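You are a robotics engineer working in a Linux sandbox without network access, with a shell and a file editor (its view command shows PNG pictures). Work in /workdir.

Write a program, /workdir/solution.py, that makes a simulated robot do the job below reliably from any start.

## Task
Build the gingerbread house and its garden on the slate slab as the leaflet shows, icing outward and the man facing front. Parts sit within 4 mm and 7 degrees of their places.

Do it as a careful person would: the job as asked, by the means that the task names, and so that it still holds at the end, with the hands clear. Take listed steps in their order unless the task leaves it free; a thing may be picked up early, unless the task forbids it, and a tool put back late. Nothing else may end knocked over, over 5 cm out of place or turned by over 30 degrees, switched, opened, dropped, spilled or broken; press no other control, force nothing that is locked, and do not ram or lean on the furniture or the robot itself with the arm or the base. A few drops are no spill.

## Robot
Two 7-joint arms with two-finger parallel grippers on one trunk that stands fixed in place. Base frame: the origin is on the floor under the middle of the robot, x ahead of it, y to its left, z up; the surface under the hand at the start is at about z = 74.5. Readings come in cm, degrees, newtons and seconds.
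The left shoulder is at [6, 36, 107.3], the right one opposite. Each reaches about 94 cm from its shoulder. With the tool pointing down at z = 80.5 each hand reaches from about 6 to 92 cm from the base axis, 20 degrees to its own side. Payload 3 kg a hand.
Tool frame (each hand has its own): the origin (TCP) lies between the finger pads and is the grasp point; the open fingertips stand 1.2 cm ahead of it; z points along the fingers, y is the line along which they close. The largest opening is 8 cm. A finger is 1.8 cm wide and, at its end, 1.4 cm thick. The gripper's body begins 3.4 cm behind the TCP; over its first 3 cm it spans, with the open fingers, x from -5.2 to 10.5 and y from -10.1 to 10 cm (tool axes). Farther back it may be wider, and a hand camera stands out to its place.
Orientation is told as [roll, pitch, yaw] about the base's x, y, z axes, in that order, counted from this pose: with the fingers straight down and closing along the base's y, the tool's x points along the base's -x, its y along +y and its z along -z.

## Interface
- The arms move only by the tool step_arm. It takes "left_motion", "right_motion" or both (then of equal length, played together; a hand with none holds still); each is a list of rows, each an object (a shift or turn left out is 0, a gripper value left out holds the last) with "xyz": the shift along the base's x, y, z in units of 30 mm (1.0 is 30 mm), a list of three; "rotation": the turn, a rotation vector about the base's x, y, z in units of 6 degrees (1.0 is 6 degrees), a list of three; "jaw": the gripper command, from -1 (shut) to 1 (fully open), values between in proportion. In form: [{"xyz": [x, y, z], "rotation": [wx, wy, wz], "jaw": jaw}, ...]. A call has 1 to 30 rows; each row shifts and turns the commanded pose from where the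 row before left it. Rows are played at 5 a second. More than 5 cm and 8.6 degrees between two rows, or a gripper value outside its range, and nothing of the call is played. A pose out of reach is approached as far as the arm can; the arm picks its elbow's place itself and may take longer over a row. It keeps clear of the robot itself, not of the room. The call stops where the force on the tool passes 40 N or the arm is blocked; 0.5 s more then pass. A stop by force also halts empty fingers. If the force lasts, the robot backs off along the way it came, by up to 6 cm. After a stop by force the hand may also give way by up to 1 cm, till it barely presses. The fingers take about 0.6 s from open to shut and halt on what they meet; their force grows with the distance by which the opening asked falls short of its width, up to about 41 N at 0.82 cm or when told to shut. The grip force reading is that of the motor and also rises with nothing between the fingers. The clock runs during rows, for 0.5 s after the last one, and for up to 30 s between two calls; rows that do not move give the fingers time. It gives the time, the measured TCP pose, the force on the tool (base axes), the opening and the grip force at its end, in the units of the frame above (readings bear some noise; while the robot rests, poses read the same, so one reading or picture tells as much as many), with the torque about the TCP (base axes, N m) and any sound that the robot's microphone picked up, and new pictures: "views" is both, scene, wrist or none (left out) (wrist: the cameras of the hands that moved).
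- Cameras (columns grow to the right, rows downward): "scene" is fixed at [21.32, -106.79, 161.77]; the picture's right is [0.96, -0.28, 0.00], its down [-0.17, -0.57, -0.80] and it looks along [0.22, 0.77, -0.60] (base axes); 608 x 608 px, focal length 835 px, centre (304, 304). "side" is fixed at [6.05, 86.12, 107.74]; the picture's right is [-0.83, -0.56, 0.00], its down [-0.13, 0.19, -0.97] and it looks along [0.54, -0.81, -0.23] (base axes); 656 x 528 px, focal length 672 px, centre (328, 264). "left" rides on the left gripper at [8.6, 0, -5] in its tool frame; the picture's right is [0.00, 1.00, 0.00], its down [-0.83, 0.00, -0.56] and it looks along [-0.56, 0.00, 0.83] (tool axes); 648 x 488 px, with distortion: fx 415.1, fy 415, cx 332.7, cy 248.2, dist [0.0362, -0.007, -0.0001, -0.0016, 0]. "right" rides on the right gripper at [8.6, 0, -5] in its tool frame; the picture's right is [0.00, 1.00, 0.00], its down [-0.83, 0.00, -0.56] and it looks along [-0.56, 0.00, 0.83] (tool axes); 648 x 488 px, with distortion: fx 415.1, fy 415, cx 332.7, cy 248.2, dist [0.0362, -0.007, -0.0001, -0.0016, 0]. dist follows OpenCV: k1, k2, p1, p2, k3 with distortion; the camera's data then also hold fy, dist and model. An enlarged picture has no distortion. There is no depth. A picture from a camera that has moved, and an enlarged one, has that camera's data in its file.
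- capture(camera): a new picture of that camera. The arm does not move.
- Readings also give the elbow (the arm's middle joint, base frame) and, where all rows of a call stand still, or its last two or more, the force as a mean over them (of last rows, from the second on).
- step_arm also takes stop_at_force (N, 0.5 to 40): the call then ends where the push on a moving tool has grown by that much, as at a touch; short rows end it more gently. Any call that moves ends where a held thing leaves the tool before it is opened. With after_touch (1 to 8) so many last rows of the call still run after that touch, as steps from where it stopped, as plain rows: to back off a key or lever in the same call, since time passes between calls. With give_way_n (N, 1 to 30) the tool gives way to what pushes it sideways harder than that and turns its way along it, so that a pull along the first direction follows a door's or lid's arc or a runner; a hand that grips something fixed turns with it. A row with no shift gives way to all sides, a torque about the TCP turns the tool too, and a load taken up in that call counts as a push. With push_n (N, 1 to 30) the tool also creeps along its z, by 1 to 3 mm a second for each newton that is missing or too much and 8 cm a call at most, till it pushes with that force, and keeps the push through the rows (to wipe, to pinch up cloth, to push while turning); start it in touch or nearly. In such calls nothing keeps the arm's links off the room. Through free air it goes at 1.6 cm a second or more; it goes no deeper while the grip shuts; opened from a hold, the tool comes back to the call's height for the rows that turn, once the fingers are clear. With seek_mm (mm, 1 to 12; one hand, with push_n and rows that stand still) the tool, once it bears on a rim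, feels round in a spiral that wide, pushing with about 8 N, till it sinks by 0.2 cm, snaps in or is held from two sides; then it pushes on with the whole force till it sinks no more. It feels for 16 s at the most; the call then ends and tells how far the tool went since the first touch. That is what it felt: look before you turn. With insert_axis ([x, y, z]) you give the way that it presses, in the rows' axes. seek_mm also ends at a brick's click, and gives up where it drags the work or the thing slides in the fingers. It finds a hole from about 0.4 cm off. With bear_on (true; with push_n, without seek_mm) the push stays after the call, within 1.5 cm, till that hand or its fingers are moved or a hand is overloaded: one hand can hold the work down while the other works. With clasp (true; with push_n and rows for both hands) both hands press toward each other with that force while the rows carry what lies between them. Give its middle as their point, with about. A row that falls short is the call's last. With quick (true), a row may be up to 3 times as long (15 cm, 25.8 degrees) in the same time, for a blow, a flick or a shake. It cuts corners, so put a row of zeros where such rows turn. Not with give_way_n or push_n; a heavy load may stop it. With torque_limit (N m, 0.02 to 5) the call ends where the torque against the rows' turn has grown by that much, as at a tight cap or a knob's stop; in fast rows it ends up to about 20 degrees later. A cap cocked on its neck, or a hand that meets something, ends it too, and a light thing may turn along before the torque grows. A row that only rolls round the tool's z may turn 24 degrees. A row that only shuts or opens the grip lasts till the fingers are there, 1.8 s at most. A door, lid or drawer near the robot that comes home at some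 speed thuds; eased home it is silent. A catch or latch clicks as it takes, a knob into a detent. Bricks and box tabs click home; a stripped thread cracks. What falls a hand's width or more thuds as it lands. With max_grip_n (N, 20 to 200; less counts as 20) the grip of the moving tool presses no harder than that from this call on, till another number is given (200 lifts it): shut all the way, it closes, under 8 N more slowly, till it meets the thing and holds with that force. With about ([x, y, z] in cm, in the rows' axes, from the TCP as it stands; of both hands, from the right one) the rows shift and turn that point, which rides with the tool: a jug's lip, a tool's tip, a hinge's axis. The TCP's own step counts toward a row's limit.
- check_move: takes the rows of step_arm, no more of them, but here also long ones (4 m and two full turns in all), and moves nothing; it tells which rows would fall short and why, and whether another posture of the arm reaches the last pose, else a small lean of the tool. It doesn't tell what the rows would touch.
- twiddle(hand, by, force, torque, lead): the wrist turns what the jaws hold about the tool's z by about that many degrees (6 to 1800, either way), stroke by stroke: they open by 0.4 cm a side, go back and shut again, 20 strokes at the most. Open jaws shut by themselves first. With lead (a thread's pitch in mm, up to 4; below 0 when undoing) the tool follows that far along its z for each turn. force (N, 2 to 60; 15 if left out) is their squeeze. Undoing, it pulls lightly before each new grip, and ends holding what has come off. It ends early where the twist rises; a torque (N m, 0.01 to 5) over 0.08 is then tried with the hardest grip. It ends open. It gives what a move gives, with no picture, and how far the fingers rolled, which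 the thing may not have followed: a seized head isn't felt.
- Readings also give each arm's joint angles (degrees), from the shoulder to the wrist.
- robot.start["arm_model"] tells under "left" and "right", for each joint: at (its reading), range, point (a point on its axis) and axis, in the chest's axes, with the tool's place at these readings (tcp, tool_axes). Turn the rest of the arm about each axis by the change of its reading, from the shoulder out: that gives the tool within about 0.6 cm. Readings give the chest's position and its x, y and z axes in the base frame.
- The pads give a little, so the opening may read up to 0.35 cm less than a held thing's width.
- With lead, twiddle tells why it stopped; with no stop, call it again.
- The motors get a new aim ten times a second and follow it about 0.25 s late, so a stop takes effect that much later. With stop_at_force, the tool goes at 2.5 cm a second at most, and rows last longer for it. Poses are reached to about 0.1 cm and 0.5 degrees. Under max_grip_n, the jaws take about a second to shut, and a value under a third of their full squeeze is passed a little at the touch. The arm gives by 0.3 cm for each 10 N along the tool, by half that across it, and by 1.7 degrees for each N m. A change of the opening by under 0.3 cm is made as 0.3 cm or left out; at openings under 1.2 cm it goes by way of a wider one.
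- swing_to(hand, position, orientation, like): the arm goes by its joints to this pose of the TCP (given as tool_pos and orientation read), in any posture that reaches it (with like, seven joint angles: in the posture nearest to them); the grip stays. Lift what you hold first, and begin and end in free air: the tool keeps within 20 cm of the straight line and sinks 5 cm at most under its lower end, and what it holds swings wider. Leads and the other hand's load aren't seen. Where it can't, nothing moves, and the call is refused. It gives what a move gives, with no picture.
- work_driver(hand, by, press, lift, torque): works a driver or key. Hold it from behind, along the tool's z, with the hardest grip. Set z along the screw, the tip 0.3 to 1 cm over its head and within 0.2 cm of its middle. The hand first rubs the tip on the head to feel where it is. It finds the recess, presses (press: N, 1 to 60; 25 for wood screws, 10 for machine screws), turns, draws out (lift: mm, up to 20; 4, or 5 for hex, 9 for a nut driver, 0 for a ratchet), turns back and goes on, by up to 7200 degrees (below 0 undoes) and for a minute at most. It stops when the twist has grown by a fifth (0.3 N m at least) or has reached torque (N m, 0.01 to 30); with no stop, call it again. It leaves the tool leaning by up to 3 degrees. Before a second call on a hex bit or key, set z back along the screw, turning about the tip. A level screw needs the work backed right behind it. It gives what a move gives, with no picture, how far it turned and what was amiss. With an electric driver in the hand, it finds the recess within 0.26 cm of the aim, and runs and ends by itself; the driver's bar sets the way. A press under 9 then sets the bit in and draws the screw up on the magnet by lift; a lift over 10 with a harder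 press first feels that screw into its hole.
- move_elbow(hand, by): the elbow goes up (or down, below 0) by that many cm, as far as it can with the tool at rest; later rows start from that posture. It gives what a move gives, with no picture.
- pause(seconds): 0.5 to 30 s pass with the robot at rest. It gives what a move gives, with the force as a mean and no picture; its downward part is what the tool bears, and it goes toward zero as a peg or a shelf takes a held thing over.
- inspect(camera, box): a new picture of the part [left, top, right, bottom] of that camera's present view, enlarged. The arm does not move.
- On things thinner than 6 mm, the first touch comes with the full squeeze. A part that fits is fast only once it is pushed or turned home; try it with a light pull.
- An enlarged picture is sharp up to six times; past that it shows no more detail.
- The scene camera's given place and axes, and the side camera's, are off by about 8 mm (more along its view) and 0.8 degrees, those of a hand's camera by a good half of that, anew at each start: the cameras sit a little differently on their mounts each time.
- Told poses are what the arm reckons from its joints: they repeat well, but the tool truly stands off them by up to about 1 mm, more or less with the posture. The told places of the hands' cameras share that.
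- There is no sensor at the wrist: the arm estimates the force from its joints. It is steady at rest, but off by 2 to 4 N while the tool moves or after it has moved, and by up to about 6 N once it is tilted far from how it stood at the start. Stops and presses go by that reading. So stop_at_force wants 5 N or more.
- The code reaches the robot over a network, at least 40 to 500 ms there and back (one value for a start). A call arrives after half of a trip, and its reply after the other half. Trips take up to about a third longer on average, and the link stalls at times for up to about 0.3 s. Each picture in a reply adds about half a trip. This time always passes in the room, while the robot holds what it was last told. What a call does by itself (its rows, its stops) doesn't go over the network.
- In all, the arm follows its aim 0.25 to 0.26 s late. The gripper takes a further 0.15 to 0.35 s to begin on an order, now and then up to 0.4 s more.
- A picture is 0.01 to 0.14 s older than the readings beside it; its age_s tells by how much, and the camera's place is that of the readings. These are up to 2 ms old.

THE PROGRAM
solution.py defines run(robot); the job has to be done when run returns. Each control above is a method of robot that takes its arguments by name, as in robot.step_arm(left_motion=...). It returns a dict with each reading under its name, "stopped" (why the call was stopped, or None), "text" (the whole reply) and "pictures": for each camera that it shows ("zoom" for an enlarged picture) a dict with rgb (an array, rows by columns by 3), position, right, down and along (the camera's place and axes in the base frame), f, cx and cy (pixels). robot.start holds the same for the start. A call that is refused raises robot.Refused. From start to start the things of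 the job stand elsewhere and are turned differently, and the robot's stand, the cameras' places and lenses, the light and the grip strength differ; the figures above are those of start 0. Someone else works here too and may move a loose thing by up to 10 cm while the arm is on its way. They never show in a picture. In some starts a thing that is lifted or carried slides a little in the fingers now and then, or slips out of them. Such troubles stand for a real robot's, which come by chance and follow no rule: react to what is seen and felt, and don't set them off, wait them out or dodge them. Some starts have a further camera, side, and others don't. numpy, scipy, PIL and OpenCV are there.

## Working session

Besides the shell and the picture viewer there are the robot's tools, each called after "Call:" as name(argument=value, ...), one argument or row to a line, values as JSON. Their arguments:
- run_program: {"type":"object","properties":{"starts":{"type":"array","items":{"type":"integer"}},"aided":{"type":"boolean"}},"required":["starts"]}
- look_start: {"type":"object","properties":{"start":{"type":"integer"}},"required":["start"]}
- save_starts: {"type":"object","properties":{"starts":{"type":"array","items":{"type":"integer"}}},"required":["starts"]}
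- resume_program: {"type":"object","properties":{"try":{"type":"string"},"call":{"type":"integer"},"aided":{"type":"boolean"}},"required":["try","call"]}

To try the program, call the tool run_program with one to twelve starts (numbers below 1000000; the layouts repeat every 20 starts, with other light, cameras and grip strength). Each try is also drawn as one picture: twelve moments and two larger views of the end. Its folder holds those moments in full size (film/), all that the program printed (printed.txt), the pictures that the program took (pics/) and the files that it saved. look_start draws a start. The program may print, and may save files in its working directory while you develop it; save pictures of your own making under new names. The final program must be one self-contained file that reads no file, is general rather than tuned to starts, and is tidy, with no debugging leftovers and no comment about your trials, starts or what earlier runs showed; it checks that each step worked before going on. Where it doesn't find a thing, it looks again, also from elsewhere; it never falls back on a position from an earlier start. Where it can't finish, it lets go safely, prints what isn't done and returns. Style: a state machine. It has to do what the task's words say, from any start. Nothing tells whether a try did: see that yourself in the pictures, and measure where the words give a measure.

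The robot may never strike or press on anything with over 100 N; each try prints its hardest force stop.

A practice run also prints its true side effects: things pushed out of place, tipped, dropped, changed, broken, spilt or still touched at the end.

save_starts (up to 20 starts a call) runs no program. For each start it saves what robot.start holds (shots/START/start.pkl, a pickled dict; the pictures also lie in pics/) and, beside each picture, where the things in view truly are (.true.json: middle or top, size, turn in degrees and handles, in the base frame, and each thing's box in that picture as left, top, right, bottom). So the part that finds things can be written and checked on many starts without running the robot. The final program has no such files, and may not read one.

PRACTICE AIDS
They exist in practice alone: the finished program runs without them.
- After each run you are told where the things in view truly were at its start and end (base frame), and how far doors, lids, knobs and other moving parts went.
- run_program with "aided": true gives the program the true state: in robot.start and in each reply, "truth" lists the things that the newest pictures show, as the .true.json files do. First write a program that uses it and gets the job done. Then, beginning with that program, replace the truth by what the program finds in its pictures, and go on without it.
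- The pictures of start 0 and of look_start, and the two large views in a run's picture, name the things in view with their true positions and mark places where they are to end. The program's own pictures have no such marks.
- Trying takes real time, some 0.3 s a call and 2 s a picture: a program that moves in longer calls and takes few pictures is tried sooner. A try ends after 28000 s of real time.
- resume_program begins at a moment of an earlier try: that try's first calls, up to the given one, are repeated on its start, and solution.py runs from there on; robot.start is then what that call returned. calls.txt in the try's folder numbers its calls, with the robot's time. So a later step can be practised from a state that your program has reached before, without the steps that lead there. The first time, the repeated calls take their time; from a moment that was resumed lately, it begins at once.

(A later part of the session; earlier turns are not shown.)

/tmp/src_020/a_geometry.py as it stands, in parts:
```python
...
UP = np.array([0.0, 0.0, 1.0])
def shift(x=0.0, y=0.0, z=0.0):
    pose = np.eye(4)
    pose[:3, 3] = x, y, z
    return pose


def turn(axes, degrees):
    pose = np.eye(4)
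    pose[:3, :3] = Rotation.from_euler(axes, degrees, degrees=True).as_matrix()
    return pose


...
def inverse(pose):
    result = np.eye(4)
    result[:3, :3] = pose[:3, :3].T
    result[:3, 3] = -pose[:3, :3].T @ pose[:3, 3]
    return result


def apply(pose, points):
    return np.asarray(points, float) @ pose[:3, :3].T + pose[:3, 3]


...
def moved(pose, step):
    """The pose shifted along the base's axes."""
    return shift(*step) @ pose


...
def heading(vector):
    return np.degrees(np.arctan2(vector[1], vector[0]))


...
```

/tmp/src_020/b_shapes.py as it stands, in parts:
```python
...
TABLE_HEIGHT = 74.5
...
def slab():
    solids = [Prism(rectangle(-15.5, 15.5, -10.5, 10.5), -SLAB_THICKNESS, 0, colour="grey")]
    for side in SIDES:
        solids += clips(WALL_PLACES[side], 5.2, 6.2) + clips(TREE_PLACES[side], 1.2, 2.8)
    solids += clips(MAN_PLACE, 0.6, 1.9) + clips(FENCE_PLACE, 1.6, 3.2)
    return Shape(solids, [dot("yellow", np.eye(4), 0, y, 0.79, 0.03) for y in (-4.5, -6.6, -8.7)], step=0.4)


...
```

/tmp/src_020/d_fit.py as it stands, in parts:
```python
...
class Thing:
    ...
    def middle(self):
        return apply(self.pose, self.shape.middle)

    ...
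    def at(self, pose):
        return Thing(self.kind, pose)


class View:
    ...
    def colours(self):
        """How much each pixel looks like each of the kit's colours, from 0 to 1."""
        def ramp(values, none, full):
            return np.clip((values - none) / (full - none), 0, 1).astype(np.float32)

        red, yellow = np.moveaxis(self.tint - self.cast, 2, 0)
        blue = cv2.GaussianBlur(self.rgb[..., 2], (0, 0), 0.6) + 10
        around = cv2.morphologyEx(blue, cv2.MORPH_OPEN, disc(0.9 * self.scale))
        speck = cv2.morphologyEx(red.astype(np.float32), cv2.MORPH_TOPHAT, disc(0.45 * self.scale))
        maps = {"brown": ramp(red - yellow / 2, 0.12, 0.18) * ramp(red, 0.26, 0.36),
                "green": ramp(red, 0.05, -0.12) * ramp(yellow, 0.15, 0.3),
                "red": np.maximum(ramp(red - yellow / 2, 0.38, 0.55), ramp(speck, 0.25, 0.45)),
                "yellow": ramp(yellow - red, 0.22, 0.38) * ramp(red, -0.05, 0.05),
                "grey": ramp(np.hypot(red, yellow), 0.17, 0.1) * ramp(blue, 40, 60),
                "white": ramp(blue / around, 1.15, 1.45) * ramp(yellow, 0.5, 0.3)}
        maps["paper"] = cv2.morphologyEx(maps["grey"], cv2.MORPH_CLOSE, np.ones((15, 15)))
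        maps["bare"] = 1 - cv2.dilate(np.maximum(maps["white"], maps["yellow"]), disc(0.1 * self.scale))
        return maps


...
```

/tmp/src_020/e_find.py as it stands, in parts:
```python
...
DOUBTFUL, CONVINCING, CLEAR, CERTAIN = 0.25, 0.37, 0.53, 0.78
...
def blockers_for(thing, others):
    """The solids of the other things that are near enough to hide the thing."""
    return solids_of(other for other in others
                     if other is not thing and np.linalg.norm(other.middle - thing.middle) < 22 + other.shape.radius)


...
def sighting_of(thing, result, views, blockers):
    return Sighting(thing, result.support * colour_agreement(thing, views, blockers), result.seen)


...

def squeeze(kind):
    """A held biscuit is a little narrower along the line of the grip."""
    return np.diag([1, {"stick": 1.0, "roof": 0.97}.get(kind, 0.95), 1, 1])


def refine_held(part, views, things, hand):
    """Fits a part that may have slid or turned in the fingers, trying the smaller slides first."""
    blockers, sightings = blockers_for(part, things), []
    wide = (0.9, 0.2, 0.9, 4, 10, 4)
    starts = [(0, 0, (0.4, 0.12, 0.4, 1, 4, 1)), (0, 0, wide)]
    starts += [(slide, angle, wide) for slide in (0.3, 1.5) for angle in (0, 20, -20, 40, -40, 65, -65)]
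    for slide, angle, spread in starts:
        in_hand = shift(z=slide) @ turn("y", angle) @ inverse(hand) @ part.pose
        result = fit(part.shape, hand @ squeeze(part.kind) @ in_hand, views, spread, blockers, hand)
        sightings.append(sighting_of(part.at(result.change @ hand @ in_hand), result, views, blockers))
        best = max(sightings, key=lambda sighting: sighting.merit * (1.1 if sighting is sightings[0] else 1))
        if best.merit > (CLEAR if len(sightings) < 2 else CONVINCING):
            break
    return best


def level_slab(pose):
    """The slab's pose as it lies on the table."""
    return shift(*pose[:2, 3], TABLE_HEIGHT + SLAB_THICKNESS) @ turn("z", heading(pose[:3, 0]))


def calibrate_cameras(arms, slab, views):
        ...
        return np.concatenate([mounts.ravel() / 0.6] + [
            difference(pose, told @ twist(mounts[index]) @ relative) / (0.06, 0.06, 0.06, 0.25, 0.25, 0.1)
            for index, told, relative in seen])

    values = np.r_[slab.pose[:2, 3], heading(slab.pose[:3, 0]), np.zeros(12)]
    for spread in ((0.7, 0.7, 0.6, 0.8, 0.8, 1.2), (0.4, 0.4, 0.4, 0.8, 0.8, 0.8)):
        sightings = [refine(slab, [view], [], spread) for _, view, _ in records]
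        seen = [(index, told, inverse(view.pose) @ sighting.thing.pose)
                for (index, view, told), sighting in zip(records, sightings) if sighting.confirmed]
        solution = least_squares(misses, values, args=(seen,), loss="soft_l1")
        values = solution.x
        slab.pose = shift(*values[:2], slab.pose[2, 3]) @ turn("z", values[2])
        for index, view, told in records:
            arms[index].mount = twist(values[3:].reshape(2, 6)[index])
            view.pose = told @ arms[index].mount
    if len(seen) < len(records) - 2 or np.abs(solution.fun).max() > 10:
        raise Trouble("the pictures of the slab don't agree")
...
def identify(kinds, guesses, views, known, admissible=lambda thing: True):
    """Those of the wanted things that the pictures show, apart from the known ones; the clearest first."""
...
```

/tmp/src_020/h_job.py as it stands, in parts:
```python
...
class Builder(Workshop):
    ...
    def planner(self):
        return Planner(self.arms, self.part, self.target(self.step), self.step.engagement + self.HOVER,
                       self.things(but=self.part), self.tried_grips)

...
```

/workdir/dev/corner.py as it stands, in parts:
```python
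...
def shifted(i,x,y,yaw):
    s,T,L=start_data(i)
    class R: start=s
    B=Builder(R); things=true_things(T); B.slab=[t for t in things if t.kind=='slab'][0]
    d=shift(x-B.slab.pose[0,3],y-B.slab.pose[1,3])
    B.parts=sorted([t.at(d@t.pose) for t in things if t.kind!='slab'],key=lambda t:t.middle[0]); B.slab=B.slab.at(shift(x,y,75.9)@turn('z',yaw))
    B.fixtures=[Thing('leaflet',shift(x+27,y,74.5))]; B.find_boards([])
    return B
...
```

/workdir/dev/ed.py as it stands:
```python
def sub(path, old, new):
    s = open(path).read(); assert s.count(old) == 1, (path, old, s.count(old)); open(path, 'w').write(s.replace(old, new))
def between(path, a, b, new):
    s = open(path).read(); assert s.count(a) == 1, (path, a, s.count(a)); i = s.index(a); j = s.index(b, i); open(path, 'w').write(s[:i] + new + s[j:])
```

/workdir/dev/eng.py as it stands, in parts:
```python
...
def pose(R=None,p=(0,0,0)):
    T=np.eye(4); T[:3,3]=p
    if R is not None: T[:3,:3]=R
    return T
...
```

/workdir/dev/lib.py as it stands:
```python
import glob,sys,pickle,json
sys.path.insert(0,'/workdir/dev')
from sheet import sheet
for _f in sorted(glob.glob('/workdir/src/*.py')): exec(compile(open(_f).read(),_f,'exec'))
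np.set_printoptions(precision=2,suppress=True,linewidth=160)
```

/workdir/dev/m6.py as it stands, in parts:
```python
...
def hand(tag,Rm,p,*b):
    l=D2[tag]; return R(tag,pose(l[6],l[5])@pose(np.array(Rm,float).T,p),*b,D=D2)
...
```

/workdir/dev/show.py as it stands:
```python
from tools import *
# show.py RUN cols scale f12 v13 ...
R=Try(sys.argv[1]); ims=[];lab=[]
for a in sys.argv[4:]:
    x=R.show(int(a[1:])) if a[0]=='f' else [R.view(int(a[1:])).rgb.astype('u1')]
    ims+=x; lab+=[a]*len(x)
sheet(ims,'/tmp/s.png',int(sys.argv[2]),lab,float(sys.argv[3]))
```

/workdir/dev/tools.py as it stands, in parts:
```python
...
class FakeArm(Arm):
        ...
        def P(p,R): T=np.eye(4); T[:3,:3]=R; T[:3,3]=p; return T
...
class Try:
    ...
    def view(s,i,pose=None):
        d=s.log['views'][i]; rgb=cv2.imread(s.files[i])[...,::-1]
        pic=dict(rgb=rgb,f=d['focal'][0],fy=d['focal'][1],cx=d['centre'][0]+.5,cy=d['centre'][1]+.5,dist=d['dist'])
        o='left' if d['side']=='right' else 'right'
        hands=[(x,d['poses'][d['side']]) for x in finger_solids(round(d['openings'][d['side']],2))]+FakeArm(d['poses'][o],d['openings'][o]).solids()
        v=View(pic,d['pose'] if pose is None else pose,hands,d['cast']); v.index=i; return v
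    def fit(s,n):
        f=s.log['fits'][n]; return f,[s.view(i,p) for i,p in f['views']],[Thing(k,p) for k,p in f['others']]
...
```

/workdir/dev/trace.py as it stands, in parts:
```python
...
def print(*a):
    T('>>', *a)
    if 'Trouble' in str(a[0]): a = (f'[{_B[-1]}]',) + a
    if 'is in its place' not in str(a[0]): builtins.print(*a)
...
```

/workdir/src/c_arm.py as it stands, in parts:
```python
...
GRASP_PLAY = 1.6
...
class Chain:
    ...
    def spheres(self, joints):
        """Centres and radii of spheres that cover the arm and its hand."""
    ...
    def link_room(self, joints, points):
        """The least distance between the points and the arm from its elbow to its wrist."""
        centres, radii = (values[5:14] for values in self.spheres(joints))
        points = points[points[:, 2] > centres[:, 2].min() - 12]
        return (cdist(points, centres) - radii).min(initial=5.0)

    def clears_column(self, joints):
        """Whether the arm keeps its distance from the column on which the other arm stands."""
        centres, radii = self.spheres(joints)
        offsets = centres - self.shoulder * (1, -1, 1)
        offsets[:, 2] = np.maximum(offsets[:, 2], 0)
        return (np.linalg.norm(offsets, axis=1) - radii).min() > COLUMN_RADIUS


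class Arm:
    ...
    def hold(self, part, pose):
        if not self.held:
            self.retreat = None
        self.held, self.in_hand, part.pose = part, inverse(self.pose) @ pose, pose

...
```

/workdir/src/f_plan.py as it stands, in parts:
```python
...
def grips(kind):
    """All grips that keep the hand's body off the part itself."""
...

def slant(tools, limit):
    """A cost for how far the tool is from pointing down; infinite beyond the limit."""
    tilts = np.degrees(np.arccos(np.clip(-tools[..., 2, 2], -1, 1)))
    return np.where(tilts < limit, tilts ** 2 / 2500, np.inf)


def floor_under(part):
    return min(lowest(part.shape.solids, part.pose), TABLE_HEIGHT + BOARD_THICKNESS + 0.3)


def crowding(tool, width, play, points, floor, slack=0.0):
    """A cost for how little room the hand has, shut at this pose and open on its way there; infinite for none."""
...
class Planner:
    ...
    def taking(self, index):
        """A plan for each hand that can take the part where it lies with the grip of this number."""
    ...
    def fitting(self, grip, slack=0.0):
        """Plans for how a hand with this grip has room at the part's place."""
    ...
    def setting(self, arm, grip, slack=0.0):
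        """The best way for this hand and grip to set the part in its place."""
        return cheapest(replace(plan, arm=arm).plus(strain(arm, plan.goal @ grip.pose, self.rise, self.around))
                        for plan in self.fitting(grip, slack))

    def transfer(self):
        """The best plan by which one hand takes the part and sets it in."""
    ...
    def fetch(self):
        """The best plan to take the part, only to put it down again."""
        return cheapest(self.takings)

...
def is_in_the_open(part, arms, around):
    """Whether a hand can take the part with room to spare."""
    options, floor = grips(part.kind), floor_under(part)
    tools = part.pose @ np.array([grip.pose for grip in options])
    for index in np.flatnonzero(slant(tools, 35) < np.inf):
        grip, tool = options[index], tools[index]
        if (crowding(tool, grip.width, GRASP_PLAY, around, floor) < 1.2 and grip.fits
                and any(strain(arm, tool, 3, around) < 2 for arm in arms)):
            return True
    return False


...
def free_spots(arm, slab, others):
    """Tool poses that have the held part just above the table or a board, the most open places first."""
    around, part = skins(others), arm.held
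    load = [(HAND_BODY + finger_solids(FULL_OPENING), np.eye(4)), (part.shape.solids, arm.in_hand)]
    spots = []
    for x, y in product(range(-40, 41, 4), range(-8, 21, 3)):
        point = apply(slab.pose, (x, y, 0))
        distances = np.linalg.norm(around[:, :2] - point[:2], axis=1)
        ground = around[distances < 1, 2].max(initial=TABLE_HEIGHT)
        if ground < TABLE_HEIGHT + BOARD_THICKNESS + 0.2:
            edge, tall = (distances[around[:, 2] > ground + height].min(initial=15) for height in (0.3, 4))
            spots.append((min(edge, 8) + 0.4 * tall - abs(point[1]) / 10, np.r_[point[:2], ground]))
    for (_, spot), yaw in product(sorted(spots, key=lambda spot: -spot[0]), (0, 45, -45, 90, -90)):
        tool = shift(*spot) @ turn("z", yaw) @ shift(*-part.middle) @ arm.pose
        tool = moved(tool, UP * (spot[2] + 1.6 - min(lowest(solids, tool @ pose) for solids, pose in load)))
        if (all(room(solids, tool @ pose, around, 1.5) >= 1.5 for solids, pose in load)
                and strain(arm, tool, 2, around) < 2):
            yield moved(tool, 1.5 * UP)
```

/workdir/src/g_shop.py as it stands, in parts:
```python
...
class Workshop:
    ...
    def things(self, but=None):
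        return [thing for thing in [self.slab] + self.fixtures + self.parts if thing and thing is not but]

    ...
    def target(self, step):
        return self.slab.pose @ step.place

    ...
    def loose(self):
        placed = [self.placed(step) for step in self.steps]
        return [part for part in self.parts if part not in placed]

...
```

View /tmp/s.png

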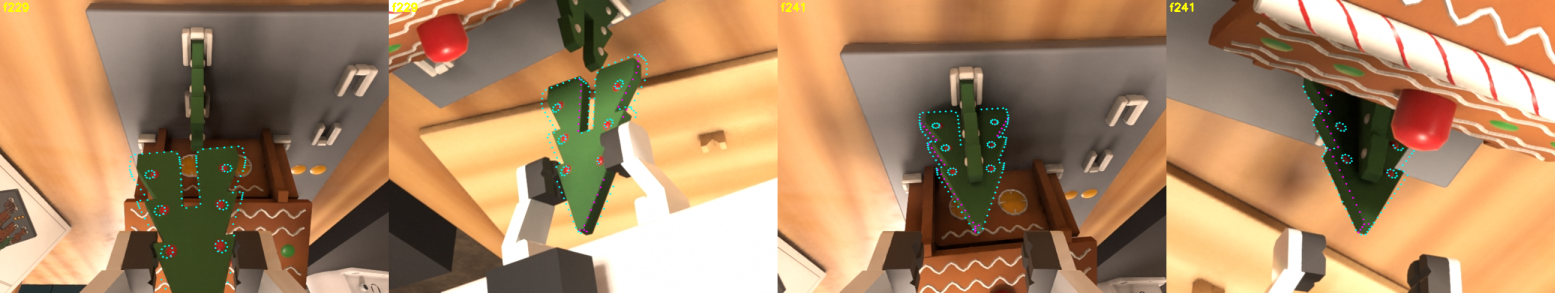

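```bash
cd /workdir; export PYTHONPATH=dev:/tmp:$PYTHONPATH; sed -n 417,482p runs/020_start36/trace.txt | grep -v slab | cut -c1-170; python3 dev/show.py 020_start36 2 1.2 f235 f241;  cat /tmp/p1.txt /tmp/p2.txt
```

```text
decide [right tall tree] call 482 t 922.6 real 1334
   transfer NO PLAN 0s
   relay left [-0.   -0.95  0.5 ] w 5.6 tilt 0 False drop 0.0 cost 7.1 65s
reach [right tall tree] call 482 t 922.6 real 1399
   fit#220 tall tree v[182] agree 0.71 seen 172 [ 0.01 -0.09  0.01 -0.23 -0.4  -0.08]
grasp [right tall tree] call 485 t 959.0 real 1425
   fit#221 tall tree v[183] agree 0.69 seen 89 [-0.03  0.03  0.04  0.02 -0.07 -0.01]
   closed 5.24
lift [right tall tree] call 489 t 962.7 real 1432
carry [right tall tree] call 490 t 967.1 real 1435
   setting NO PLAN 0s
present [right tall tree] call 490 t 967.1 real 1435
   handover right [0.   0.09 4.94] w 3.6 tilt 105 53 drop 0.05 cost 2.2 11s
   fit#224 tall tree v[184, 186] agree 0.65 seen 221 tool [ 0.01 -0.02 -0.03  0.42  0.33 -0.54]
   handover right [0.   0.09 4.94] w 3.6 tilt 53 53 drop 0.05 cost 2.2 18s
reach [right tall tree] call 497 t 987.9 real 1494
   REFUSED swing_to it found no way there; nothing moved
   REFUSED swing_to it found no way there; nothing moved
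   REFUSED swing_to it found no way there; nothing moved
   REFUSED swing_to it found no way there; nothing moved
   fit#225 tall tree v[187] agree 0.52 seen 154 [ 0.02  0.59  0.04 -1.39 -0.24  0.67]
grasp [right tall tree] call 506 t 1013.0 real 1526
   fit#226 tall tree v[188] agree 0.60 seen 123 [-0.   -0.16  0.09 -0.85 -0.12 -0.26]
   closed 3.39
take_over [right tall tree] call 510 t 1017.0 real 1535
carry [right tall tree] call 513 t 1031.0 real 1549
   setting right [0.   0.09 4.94] w 3.39 tilt 52 15 drop 0.05 cost 0.2 0s
   fit#229 tall tree v[189, 191] agree 0.35 seen 291 tool [ 0.46 -0.05  0.3   4.39 -2.56 -2.47]
   fit#232 tall tree v[192, 194] agree 0.37 seen 290 tool [ 0.5   0.08  0.27  5.84 -2.61  0.42]
align [right tall tree] call 523 t 1047.9 real 1577
   setting right [-0.1  -0.34  5.3 ] w 3.05 tilt 15 14 drop 0.05 cost 0.2 0s
   fit#235 tall tree v[195, 197] agree 0.38 seen 292 tool [ 0.05 -0.03  0.08  0.5   0.07 -0.66]
align [right tall tree] call 527 t 1051.2 real 1582
insert [right tall tree] call 528 t 1053.7 real 1584
   fit#238 tall tree v[198, 200] agree 0.32 seen 179 tool [ 0.04 -0.09 -0.03  0.77 -0.26 -0.49]
release [right tall tree] call 535 t 1062.4 real 1602
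check [right tall tree] call 537 t 1068.9 real 1610
   fit#241 tall tree v[201, 203] agree 0.36 seen 253 [ 0.14  0.04  0.06 -0.16 -0.67  0.25]
>> Trouble: the right tall tree is not seen in its place
recover [right tall tree] call 540 t 1068.9 real 1612
search [right tall tree] call 541 t 1068.9 real 1615
   fit#246 stick v[204, 205, 206, 207] agree 0.70 seen 363 [-0.06 -0.   -0.03 -0.52  0.06  0.06]
   fit#247 tall tree v[204, 205, 206, 207] agree 0.60 seen 162 [ 0.01 -0.02 -0.07  0.44 -0.31  0.58]
   fit#248 tall tree v[204, 205, 206, 207] agree 0.43 seen 432 [ 0.11  0.05 -0.05  0.38 -0.18  0.65]
   fit#249 man v[204, 205, 206, 207] agree 0.59 seen 315 [ 0.29  0.03 -0.35  0.66  0.1   0.9 ]
   fit#250 man v[204, 205, 206, 207] agree 0.36 seen 246 [ 0.27  0.03 -0.33  0.59 -0.1   0.79]
   fit#251 fence v[204, 205, 206, 207] agree 0.85 seen 90 [ 0.34 -0.16 -0.43  0.3  -0.42  0.7 ]
choose [right tall tree] call 551 t 1099.8 real 1636
locate [man] call 551 t 1099.8 real 1636
```

View /tmp/s.png

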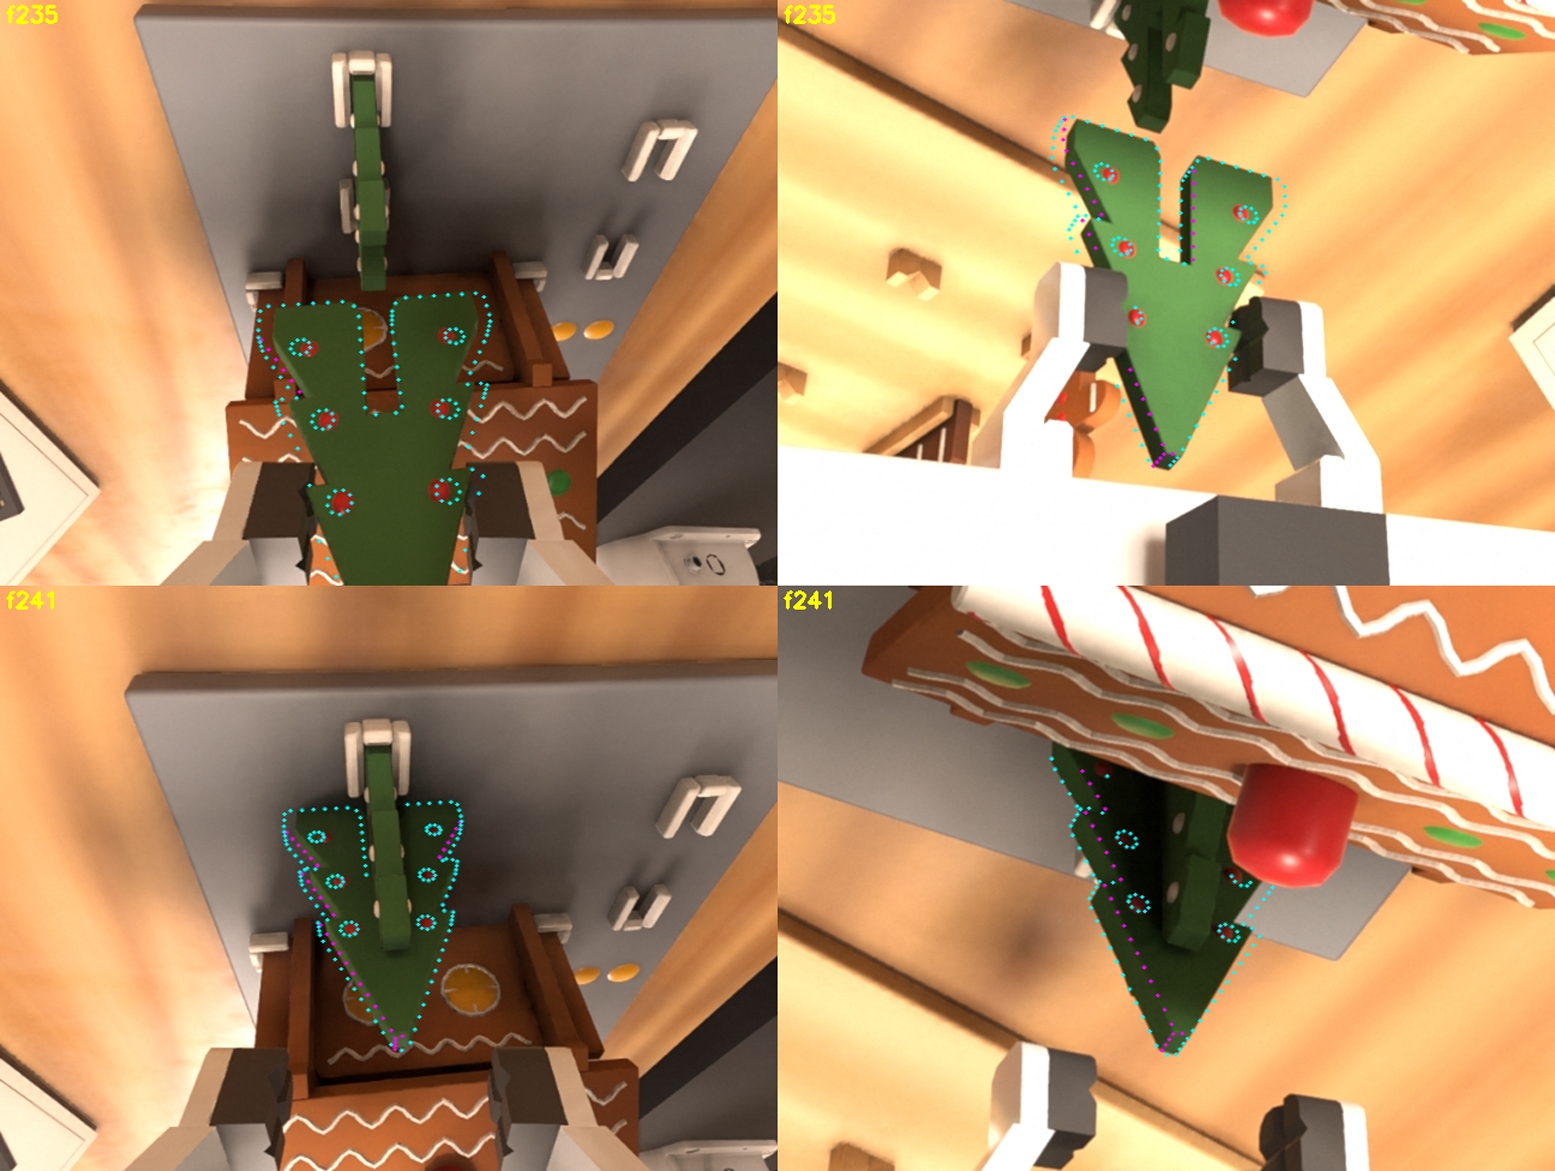

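```bash
cd /workdir; export PYTHONPATH=dev:/tmp:$PYTHONPATH; cat > /tmp/q.py <<'EOF'
from tools import *
for name in ('020_start36','020_start33','020_start41'):
  R=Try(name)
  for n,f in enumerate(R.log['fits']):
    if 'hand' in f and f['kind'] in('tall tree','fence','man','roof','wall') and (name=='020_start36' or f['kind']=='tall tree'):
        f,V,O=R.fit(n); part=Thing(f['kind'],f['result']); hand=f['hand']; bl=blockers_for(part,O); out=[]
        for s in (1,.95,.91,.87):
            ih=inverse(hand)@part.pose
            r=fit(part.shape,hand@np.diag([1,s,1,1])@ih,V,(0.4,0.12,0.4,1,4,1),bl,hand); out.append(round(r.support,2))
        print(name[-2:],n,f['kind'],round(R.log['views'][V[0].index]['openings'][R.log['views'][V[0].index]['side']],2),out)
EOF
python3 /tmp/q.py; cat /tmp/p1.txt /tmp/p2.txt
```

```text
36 53 wall 0.67 [np.float64(0.67), np.float64(0.71), np.float64(0.73), np.float64(0.73)]
36 56 wall 0.67 [np.float64(0.63), np.float64(0.67), np.float64(0.69), np.float64(0.68)]
36 67 wall 0.67 [np.float64(0.67), np.float64(0.68), np.float64(0.68), np.float64(0.67)]
36 70 wall 0.67 [np.float64(0.66), np.float64(0.67), np.float64(0.66), np.float64(0.66)]
36 108 roof 1.65 [np.float64(0.53), np.float64(0.54), np.float64(0.42), np.float64(0.34)]
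36 111 roof 1.65 [np.float64(0.52), np.float64(0.56), np.float64(0.43), np.float64(0.33)]
36 121 roof 1.62 [np.float64(0.47), np.float64(0.57), np.float64(0.44), np.float64(0.39)]
36 124 roof 1.62 [np.float64(0.48), np.float64(0.56), np.float64(0.44), np.float64(0.41)]
36 173 tall tree 3.28 [np.float64(0.41), np.float64(0.65), np.float64(0.58), np.float64(0.39)]
36 176 tall tree 3.28 [np.float64(0.38), np.float64(0.63), np.float64(0.56), np.float64(0.38)]
36 179 tall tree 3.28 [np.float64(0.4), np.float64(0.62), np.float64(0.51), np.float64(0.44)]
36 224 tall tree 5.21 [np.float64(0.46), np.float64(0.67), np.float64(0.6), np.float64(0.42)]
36 229 tall tree 3.05 [np.float64(0.32), np.float64(0.39), np.float64(0.55), np.float64(0.66)]
36 232 tall tree 3.05 [np.float64(0.32), np.float64(0.4), np.float64(0.56), np.float64(0.69)]
36 235 tall tree 3.05 [np.float64(0.32), np.float64(0.39), np.float64(0.55), np.float64(0.66)]
36 238 tall tree 3.05 [np.float64(0.32), np.float64(0.33), np.float64(0.45), np.float64(0.53)]
36 259 man 0.67 [np.float64(0.58), np.float64(0.59), np.float64(0.58), np.float64(0.54)]
36 262 man 0.67 [np.float64(0.65), np.float64(0.65), np.float64(0.63), np.float64(0.59)]
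36 272 fence 6.05 [np.float64(0.54), np.float64(0.85), np.float64(0.55), np.float64(0.44)]
36 275 fence 6.05 [np.float64(0.49), np.float64(0.72), np.float64(0.59), np.float64(0.39)]
33 196 tall tree 3.25 [np.float64(0.44), np.float64(0.71), np.float64(0.59), np.float64(0.44)]
33 199 tall tree 3.25 [np.float64(0.44), np.float64(0.71), np.float64(0.57), np.float64(0.39)]
33 202 tall tree 3.25 [np.float64(0.47), np.float64(0.6), np.float64(0.56), np.float64(0.48)]
33 212 tall tree 3.28 [np.float64(0.47), np.float64(0.74), np.float64(0.6), np.float64(0.44)]
33 215 tall tree 3.28 [np.float64(0.4), np.float64(0.62), np.float64(0.47), np.float64(0.46)]
41 151 tall tree 3.33 [np.float64(0.47), np.float64(0.7), np.float64(0.52), np.float64(0.39)]
41 154 tall tree 3.33 [np.float64(0.44), np.float64(0.64), np.float64(0.49), np.float64(0.49)]
41 164 tall tree 3.36 [np.float64(0.45), np.float64(0.68), np.float64(0.5), np.float64(0.39)]
41 167 tall tree 3.36 [np.float64(0.47), np.float64(0.67), np.float64(0.51), np.float64(0.39)]
41 170 tall tree 3.36 [np.float64(0.42), np.float64(0.62), np.float64(0.47), np.float64(0.37)]
12,58,-13,-76 L left wall: l 1.1; right wall: l 3.8; door gable: l 1.3; plain gable: l 2.3; left roof: r 1.8; right roof: r 1.7; candy stick: r 2.9; right short tree: r 3.0; left short tree: l 3.3; right tall tree: r 6.4; left tall tree: l 3.5; man: r 1.8; fence: r 4.3
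```

```bash
cd /workdir; export PYTHONPATH=dev:/tmp:$PYTHONPATH; python3 - <<'EOF'
from ed import *
between('src/e_find.py','def squeeze(kind):','def level_slab','''def refine_held(part, views, things, hand):
    """Fits a part that the fingers squeeze, and that may have slid or turned in them; the smaller slides first."""
    blockers, sightings = blockers_for(part, things), []
    usual, wide = {"stick": 0.0, "roof": 0.03}.get(part.kind, 0.05), (0.9, 0.2, 0.9, 4, 10, 4)
    starts = [(usual, 0, 0, (0.4, 0.12, 0.4, 1, 4, 1)), (usual, 0, 0, wide), (2.4 * usual, 0, 0, wide)]
    starts += [(usual, slide, angle, wide) for slide in (0.3, 1.5) for angle in (0, 20, -20, 40, -40, 65, -65)]
    for squeeze, slide, angle, spread in starts:
        in_hand = shift(z=slide) @ turn("y", angle) @ inverse(hand) @ part.pose
        result = fit(part.shape, hand @ np.diag([1, 1 - squeeze, 1, 1]) @ in_hand, views, spread, blockers, hand)
        sightings.append(sighting_of(part.at(result.change @ hand @ in_hand), result, views, blockers))
        best = max(sightings, key=lambda sighting: sighting.merit * (1.1 if sighting is sightings[0] else 1))
        if best.merit > (CLEAR if len(sightings) < 3 else CONVINCING):
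            break
    return best


''')
sub('src/d_fit.py','''"yellow": ramp(yellow - red, 0.22, 0.38) * ramp(red, -0.05, 0.05),''','''"yellow": ramp(yellow - red, 0.22, 0.38) * np.maximum(ramp(red, -0.05, 0.05), overexposed),''')
sub('src/d_fit.py','''        maps = {"brown"''','''        overexposed = ramp(self.rgb[..., 0], 235, 250)
        maps = {"brown"''')
sub('src/e_find.py','zip(records, sightings) if sighting.confirmed]','zip(records, sightings) if sighting.merit > DOUBTFUL]')
EOF
python3 dev/terms.py 020_start36 2 4 5 6;  python3 - <<'EOF'
from tools import *
R=Try('020_start36')
f,V,O=R.fit(0) if 0 else (None,None,None)
for n in (0,22):
    f=R.log['fits'][n]; V=[R.view(i,p) for i,p in f['views']]
    print([(t.middle.round(1)) for t in identify(['slab'],laid_out,V,[])])
f=R.log['fits'][45]; V=[R.view(i,p) for i,p in f['views']]
print(len(identify(f['kinds'],laid_out,V,[Thing(*x) for x in f['others']])))
EOF
ps aux | grep corner | head -3; cat /tmp/p1.txt /tmp/p2.txt
```

```text
2 slab merit 0.35 colour 0.95 {'halo': (1.0, 122), 'grey': (0.98, 76), 'white': (0.93, 76), 'yellow': (0.86, 12)} ['left']
4 slab merit 0.33 colour 0.94 {'halo': (1.0, 56), 'grey': (1.0, 70), 'white': (0.81, 65), 'yellow': (0.91, 12)} ['left']
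5 slab merit 0.44 colour 0.96 {'halo': (1.0, 32), 'grey': (1.0, 66), 'white': (0.88, 64), 'yellow': (0.92, 12)} ['left']
6 slab merit 0.31 colour 0.97 {'halo': (1.0, 132), 'grey': (0.96, 77), 'white': (0.9, 78), 'yellow': (1.0, 12)} ['left']
[array([ 41.9, -11.9,  75.6])]
[array([ 41.4, -11.8,  75.8])]
13
agent    10474  0.0  0.0   4320  2668 ?        S    17:48   0:00 grep corner
12,58,-13,-76 L left wall: l 1.1; right wall: l 3.8; door gable: l 1.3; plain gable: l 2.3; left roof: r 1.8; right roof: r 1.7; candy stick: r 2.9; right short tree: r 3.0; left short tree: l 3.3; right tall tree: r 6.4; left tall tree: l 3.5; man: r 1.8; fence: r 4.3
```

```bash
cd /workdir; for i in $(seq 56); do pgrep -f corner.py >/dev/null || break; sleep 10; done; cat /tmp/p1.txt /tmp/p2.txt
```

```text
12,58,-13,-76 L left wall: l 1.1; right wall: l 3.8; door gable: l 1.3; plain gable: l 2.3; left roof: r 1.8; right roof: r 1.7; candy stick: r 2.9; right short tree: r 3.0; left short tree: l 3.3; right tall tree: r 6.4; left tall tree: l 3.5; man: r 1.8; fence: r 4.3
12,58,-13,-100 L left wall: l 1.1; right wall: l 3.8; door gable: l 1.3; plain gable: l 2.2; left roof: r 1.8; right roof: r 1.7; candy stick: r 2.9; right short tree: r 3.0; left short tree: l 3.3; right tall tree: r 6.4; left tall tree: l 3.5; man: r 1.8; fence: r 4.3
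12,58,9,-76 L left wall: l 1.0; right wall: l 3.8; door gable: l 1.3; plain gable: l 1.4; left roof: r 1.7; right roof: r 1.8; candy stick: r 2.9; right short tree: l 2.9; left short tree: l 3.3; right tall tree: l 3.8; left tall tree: l 3.5; man: r 1.8; fence: r 4.1
12,58,9,-100 L left wall: l 1.0; right wall: l 4.0; door gable: l 1.3; plain gable: l 1.4; left roof: r 2.1; right roof: r 1.8; candy stick: r 2.9; right short tree: l 2.9; left short tree: l 3.3; right tall tree: l 3.8; left tall tree: l 3.5; man: r 1.8; fence: r 3.8
9,58,-7,-76 L left wall: l 1.0; right wall: l 3.9; door gable: l 1.2; plain gable: l 1.5; left roof: r 1.6; right roof: r 1.7; candy stick: r 2.8; right short tree: r 3.2; left short tree: l 3.3; right tall tree: NO PLAN, relay False; left tall tree: l 3.4; man: r 1.7; fence: r 4.3
9,58,-3,-76 L left wall: l 1.0; right wall: l 3.9; door gable: l 1.2; plain gable: l 1.3; left roof: r 1.6; right roof: r 1.7; candy stick: r 2.8; right short tree: r 3.9; left short tree: l 3.3; right tall tree: l 6.2; left tall tree: l 3.4; man: r 1.7; fence: r 4.3
12,58,-3,-76 L left wall: l 1.1; right wall: l 3.8; door gable: l 1.3; plain gable: l 1.4; left roof: r 2.0; right roof: r 1.7; candy stick: r 2.9; right short tree: r 3.8; left short tree: l 3.3; right tall tree: l 6.3; left tall tree: l 3.4; man: r 1.8; fence: r 4.3
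12,58,-5,-80 L left wall: l 1.1; right wall: l 3.8; door gable: l 1.3; plain gable: l 1.5; left roof: r 2.0; right roof: r 1.7; candy stick: r 2.9; right short tree: r 3.8; left short tree: l 3.3; right tall tree: NO PLAN, relay False; left tall tree: l 3.5; man: r 1.8; fence: r 4.3
4,37,-13,-76 L left wall: r 1.1; right wall: l 4.2; door gable: l 1.1; plain gable: l 1.2; left roof: r 3.1; right roof: l 3.1; candy stick: r 3.9; right short tree: NO PLAN, relay False; left short tree: r 4.2; right tall tree: r 3.6; left tall tree: l 3.3; man: r 2.2; fence: r 7.8
4,37,-13,-100 L left wall: r 1.1; right wall: l 4.2; door gable: l 1.1; plain gable: l 1.2; left roof: r 3.1; right roof: r 10.8; candy stick: r 3.9; right short tree: NO PLAN, relay True; left short tree: r 4.1; right tall tree: l 4.5; left tall tree: l 3.1; man: r 2.2; fence: NO PLAN, relay False
4,37,9,-76 L left wall: NO PLAN, relay True; right wall: l 7.1; door gable: r 1.6; plain gable: l 1.1; left roof: l 3.5; right roof: l 1.8; candy stick: l 3.0; right short tree: l 4.6; left short tree: l 5.2; right tall tree: l 3.9; left tall tree: l 5.0; man: r 1.4; fence: r 3.7
4,37,9,-100 L left wall: NO PLAN, relay True; right wall: l 7.1; door gable: r 1.6; plain gable: l 1.1; left roof: l 2.1; right roof: l 1.8; candy stick: l 3.0; right short tree: l 4.6; left short tree: l 3.6; right tall tree: l 3.9; left tall tree: l 3.4; man: r 1.4; fence: r 3.4
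2,58,-7,-76 L left wall: l 1.1; right wall: l 3.6; door gable: l 1.2; plain gable: l 1.5; left roof: r 1.6; right roof: r 1.7; candy stick: r 2.8; right short tree: r 3.2; left short tree: l 3.2; right tall tree: r 8.5; left tall tree: l 3.3; man: r 1.7; fence: r 4.3
2,58,-4,-76 L left wall: l 1.1; right wall: l 3.6; door gable: l 1.2; plain gable: l 1.5; left roof: r 1.6; right roof: r 1.7; candy stick: r 2.8; right short tree: r 3.2; left short tree: l 3.2; right tall tree: NO PLAN, relay False; left tall tree: l 3.3; man: r 1.7; fence: r 4.3
13,58,9,-100 L left wall: l 1.1; right wall: l 3.9; door gable: l 1.2; plain gable: l 1.3; left roof: r 1.7; right roof: r 1.7; candy stick: r 2.8; right short tree: l 2.8; left short tree: l 3.2; right tall tree: l 3.8; left tall tree: l 3.3; man: r 1.7; fence: r 3.7
3,58,-6,-76 L left wall: l 1.1; right wall: l 3.8; door gable: l 1.3; plain gable: l 1.4; left roof: r 1.7; right roof: r 1.8; candy stick: r 2.9; right short tree: r 3.8; left short tree: l 3.3; right tall tree: NO PLAN, relay False; left tall tree: l 3.4; man: r 1.8; fence: r 4.3
```

```bash
cd /workdir; export PYTHONPATH=dev:/tmp:$PYTHONPATH; grep -n "slant(" src/*.py; python3 - <<'EOF'
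from ed import *
between('src/f_plan.py','def slant(tools, limit):','def floor_under','''def slant(tools, limit):
    """A cost for how far the tool is from pointing down; steep beyond the limit, and soon infinite."""
    tilts = np.degrees(np.arccos(np.clip(-tools[..., 2, 2], -1, 1)))
    return np.where(tilts < limit + 14, tilts ** 2 / 2500 + np.maximum(tilts - limit, 0) / 2.5, np.inf)


''')
sub('src/f_plan.py','slant(tools, 35) < np.inf','slant(tools, 21) < np.inf')
between('src/c_arm.py','''        """The least distance between the points and the arm from its elbow to its wrist."""''','    def clears_column','''        """The least distance of the arm, from its elbow to its wrist, from the points and from the table."""
        centres, radii = (values[5:14] for values in self.spheres(joints))
        points = points[points[:, 2] > centres[:, 2].min() - 12]
        return (cdist(points, centres) - radii).min(initial=(centres[:, 2] - radii).min() - TABLE_HEIGHT)

''')
EOF
(timeout 570 python3 dev/corner.py L "right tall" 9,58,-7,-76 12,58,-5,-80 2,58,-4,-76 3,58,-6,-76 9,58,-3,-76 9,58,-5,-76 13,58,-5,-76 13,58,-3,-76 13,58,-7,-76 > /tmp/p1.txt &  timeout 570 python3 dev/corner.py L "right short,fence,left wall,right roof" 4,37,-13,-76 4,37,-13,-100 4,37,9,-76  > /tmp/p2.txt; wait); cat /tmp/p1.txt /tmp/p2.txt
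```

```text
src/f_plan.py:102:def slant(tools, limit):
src/f_plan.py:182:        self.pick_slants = slant(part.pose @ self.poses, PICK_TILT)
src/f_plan.py:183:        self.place_slants = np.min([slant(goal @ self.poses, PLACE_TILT) for goal in self.goals], axis=0)
src/f_plan.py:205:        slants = slant(np.array(self.goals) @ grip.pose, PLACE_TILT + 40 * slack)
src/f_plan.py:305:    for index in np.flatnonzero(slant(tools, 35) < np.inf):
src/f_plan.py:322:        cost = crowding(tool, 0, 0, around, TABLE_HEIGHT) + slant(tool, 90) + np.linalg.norm(point - part.middle) / 2
9,58,-7,-76 L right tall tree: NO PLAN, relay False
12,58,-5,-80 L right tall tree: NO PLAN, relay False
2,58,-4,-76 L right tall tree: NO PLAN, relay False
3,58,-6,-76 L right tall tree: NO PLAN, relay False
9,58,-3,-76 L right tall tree: l 6.2
9,58,-5,-76 L right tall tree: NO PLAN, relay False
13,58,-5,-76 L right tall tree: r 8.5
13,58,-3,-76 L right tall tree: l 6.2
13,58,-7,-76 L right tall tree: r 6.2
4,37,-13,-76 L left wall: r 1.1; right roof: l 3.1; right short tree: r 12.1; fence: r 7.8
4,37,-13,-100 L left wall: r 1.1; right roof: r 7.8; right short tree: r 12.8; fence: NO PLAN, relay False
4,37,9,-76 L left wall: l 12.8; right roof: l 1.8; right short tree: l 4.6; fence: r 3.7
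```

```bash
cd /workdir; export PYTHONPATH=dev:/tmp:$PYTHONPATH; cat > /tmp/c2.py <<'EOF'
from corner import *
def upto(a,name):
    B=shifted(*a)
    for st in B.steps:
        B.step=st; parts=[t for t in B.loose() if t.kind==st.kind]
        if not parts: B.parts.append(Thing(st.kind,B.target(st))); continue
        B.part=parts[0]
        if st.name==name: return B
        B.part.pose=B.target(st)
if __name__=='__main__':
  B=upto([int(v) for v in sys.argv[1].split(',')],sys.argv[2]); P=B.planner()
  print(B.part.middle,P.goals[0][:3,3])
  tl=lambda T:round(np.degrees(np.arccos(np.clip(-T[2,2],-1,1))))
  C=Counter()
  for i in np.flatnonzero(P.pick_slants+P.place_slants<np.inf):
    g=P.grips[i]
    if g.width<1: continue
    T=B.part.pose@g.pose
    if np.isinf(crowding(T,g.width,GRASP_PLAY,P.at_part,P.floor)) or not g.fits: continue
    take=''.join(p.arm.side[0] for p in P.taking(i)); F=P.fitting(g)
    put=''.join(a.side[0] for a in B.arms if P.setting(a,g))
    C[(g.width,tl(T),int(np.sign(round(T[0,2],1))),take,bool(F),put)]+=1
  for k in sorted(C): print(k,C[k])
EOF
timeout 500 python3 /tmp/c2.py 9,58,-7,-76 "right tall tree" | grep -E "^\(3.6|^\["
```

```text
[63.3 33.5 79.3] [ 64.61 -17.    75.9 ]
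(3.6, 0, 0, 'l', True, 'r') 16
(3.6, 7, 0, 'l', True, 'r') 32
(3.6, 15, -1, 'l', True, 'r') 16
(3.6, 15, 1, 'l', True, 'r') 16
(3.6, 17, -1, 'l', True, 'r') 32
(3.6, 17, 1, 'l', True, 'r') 32
(3.6, 30, -1, 'l', True, 'r') 8
(3.6, 30, 1, 'l', True, 'r') 18
(3.6, 31, -1, 'l', True, 'r') 16
(3.6, 31, 1, 'l', True, 'r') 32
(3.6, 45, -1, 'l', False, '') 8
(3.6, 45, -1, 'l', True, 'r') 10
(3.6, 45, 1, '', False, '') 13
(3.6, 45, 1, '', True, 'r') 8
(3.6, 45, 1, 'l', True, 'r') 29
(3.6, 60, 1, '', True, '') 9
(3.6, 60, 1, '', True, 'r') 18
```

```bash
cd /workdir; export PYTHONPATH=dev:/tmp:$PYTHONPATH; (timeout 500 python3 /tmp/c2.py 4,38,-12,-100 "fence" > /tmp/p1.txt & timeout 500 python3 dev/corner.py L "fence" 4,38,-12,-100 4,39,-12,-100 4,40,-12,-100 4,38,-12,-90 4,38,-8,-100 4,38,-4,-100 > /tmp/p2.txt; wait); cat /tmp/p1.txt /tmp/p2.txt
```

```text
[ 46.6 -47.8  77. ] [ 29.63 -19.16  75.9 ]
(6.4, 0, 0, 'r', False, '') 22
(6.4, 0, 0, 'r', True, 'l') 14
(6.4, 7, 0, 'r', False, '') 42
(6.4, 7, 0, 'r', True, 'l') 22
(6.4, 15, -1, 'r', False, '') 2
(6.4, 15, -1, 'r', True, 'l') 32
(6.4, 15, 1, 'r', False, '') 2
(6.4, 15, 1, 'r', True, 'l') 32
(6.4, 17, -1, 'r', False, '') 16
(6.4, 17, -1, 'r', True, 'l') 44
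(6.4, 17, 1, 'r', False, '') 16
(6.4, 17, 1, 'r', True, 'l') 44
(6.4, 30, -1, 'r', False, '') 2
(6.4, 30, -1, 'r', True, '') 16
(6.4, 30, -1, 'r', True, 'l') 16
(6.4, 30, 1, 'r', False, '') 2
(6.4, 30, 1, 'r', True, '') 16
(6.4, 30, 1, 'r', True, 'l') 16
(6.4, 31, -1, 'r', False, '') 12
(6.4, 31, -1, 'r', True, '') 33
(6.4, 31, -1, 'r', True, 'l') 11
(6.4, 31, 1, '', False, '') 6
(6.4, 31, 1, '', True, '') 11
(6.4, 31, 1, '', True, 'l') 11
(6.4, 31, 1, 'r', False, '') 6
(6.4, 31, 1, 'r', True, '') 22
(6.4, 45, -1, 'r', False, '') 10
(6.4, 45, -1, 'r', True, '') 28
(6.4, 45, -1, 'r', True, 'l') 5
(6.4, 45, 1, '', False, '') 1
(6.4, 45, 1, '', True, '') 5
(6.4, 45, 1, '', True, 'l') 5
(6.4, 45, 1, 'r', False, '') 4
(6.4, 45, 1, 'r', True, '') 21
(6.4, 60, -1, 'r', True, '') 1
4,38,-12,-100 L fence: NO PLAN, relay False
4,39,-12,-100 L fence: NO PLAN, relay False
4,40,-12,-100 L fence: r 7.8
4,38,-12,-90 L fence: r 14.7
4,38,-8,-100 L fence: r 5.6
4,38,-4,-100 L fence: r 5.1
```

```bash
cd /workdir; export PYTHONPATH=dev:/tmp:$PYTHONPATH; python3 - <<'EOF'
from ed import *
sub('src/f_plan.py','''            spots.append((min(edge, 8) + 0.4 * tall - abs(point[1]) / 10, np.r_[point[:2], ground]))
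''','''            far_reach = np.linalg.norm(np.abs(point[:2]) + np.abs(arm.chain.shoulder[:2]) * (-1, 1))
            spots.append((min(edge, 6) + 0.4 * tall - max(far_reach - 66, 0) / 1.5, np.r_[point[:2], ground]))
''')
sub('src/f_plan.py','''"""Tool poses that have the held part just above the table or a board, the most open places first."""''','''"""Tool poses that have the held part just above the table or a board; open places that both arms reach first."""''')
EOF
cat > /tmp/c3.py <<'EOF'
from c2 import *
for a in sys.argv[2:]:
    B=upto([int(v) for v in a.split(',')],sys.argv[1]); P=B.planner().fetch(); arm=P.arm; part=B.part
    arm.pose=arm.aim=part.pose@P.grip.pose; arm.hold(part,part.pose)
    t=time.time(); tool=next(free_spots(arm,B.slab,B.things(but=part)),None)
    if tool is None: print(a,'no spot'); continue
    part.pose=moved(tool,-3.1*UP)@arm.in_hand; arm.held=None
    Q=B.planner().transfer()
    print(a,arm.side,P.grip.pose[:3,3].round(1),'spot',part.pose[:3,3].round(1),apply(inverse(B.slab.pose),part.pose[:3,3]).round(1),round(heading(part.pose[:3,0])),Q and (Q.arm.side,round(Q.cost,1)),round(time.time()-t),flush=True)
EOF
(timeout 570 python3 /tmp/c3.py "right tall tree" 9,58,-7,-76 12,58,-5,-80 2,58,-4,-76 3,58,-6,-76 13,58,-5,-76 > /tmp/p1.txt 2>&1 & timeout 500 python3 /tmp/c3.py "fence" 4,38,-12,-100 4,39,-12,-100 16,38,-12,-100 > /tmp/p2.txt 2>&1; wait); cat /tmp/p1.txt /tmp/p2.txt
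```

```text
9,58,-7,-76 left [0.  0.  6.2] spot [44.4 14.4 75.3] [-24.   -8.   -0.6] -90 ('right', np.float64(3.3)) 10
12,58,-5,-80 left [0.  0.  6.2] spot [46.  17.2 74.5] [-24.   -8.   -1.4] -89 ('right', np.float64(3.4)) 11
2,58,-4,-76 left [0.  0.  6.2] spot [45.4 13.5 74.5] [-20.   -8.   -1.4] -86 ('right', np.float64(3.4)) 11
3,58,-6,-76 left [0.  0.  6.2] spot [43.5 19.2 74.5] [-28.   -8.   -1.4] -93 ('right', np.float64(3.4)) 12
13,58,-5,-76 left [0.  0.  6.2] spot [44.4 16.4 75.3] [-24.   -8.   -0.6] -79 ('right', np.float64(3.4)) 11
4,38,-12,-100 right [-0.1  0.   2.6] spot [57.2  4.9 74.5] [-20.   16.   -1.4] -45 ('left', np.float64(3.7)) 14
4,39,-12,-100 right [-0.1  0.   2.6] spot [58.2  4.9 74.5] [-20.   16.   -1.4] -45 ('left', np.float64(3.7)) 14
16,38,-12,-100 right [-0.1  0.   2.6] spot [57.2  4.9 74.5] [-20.   16.   -1.4] -56 ('left', np.float64(3.7)) 15
```

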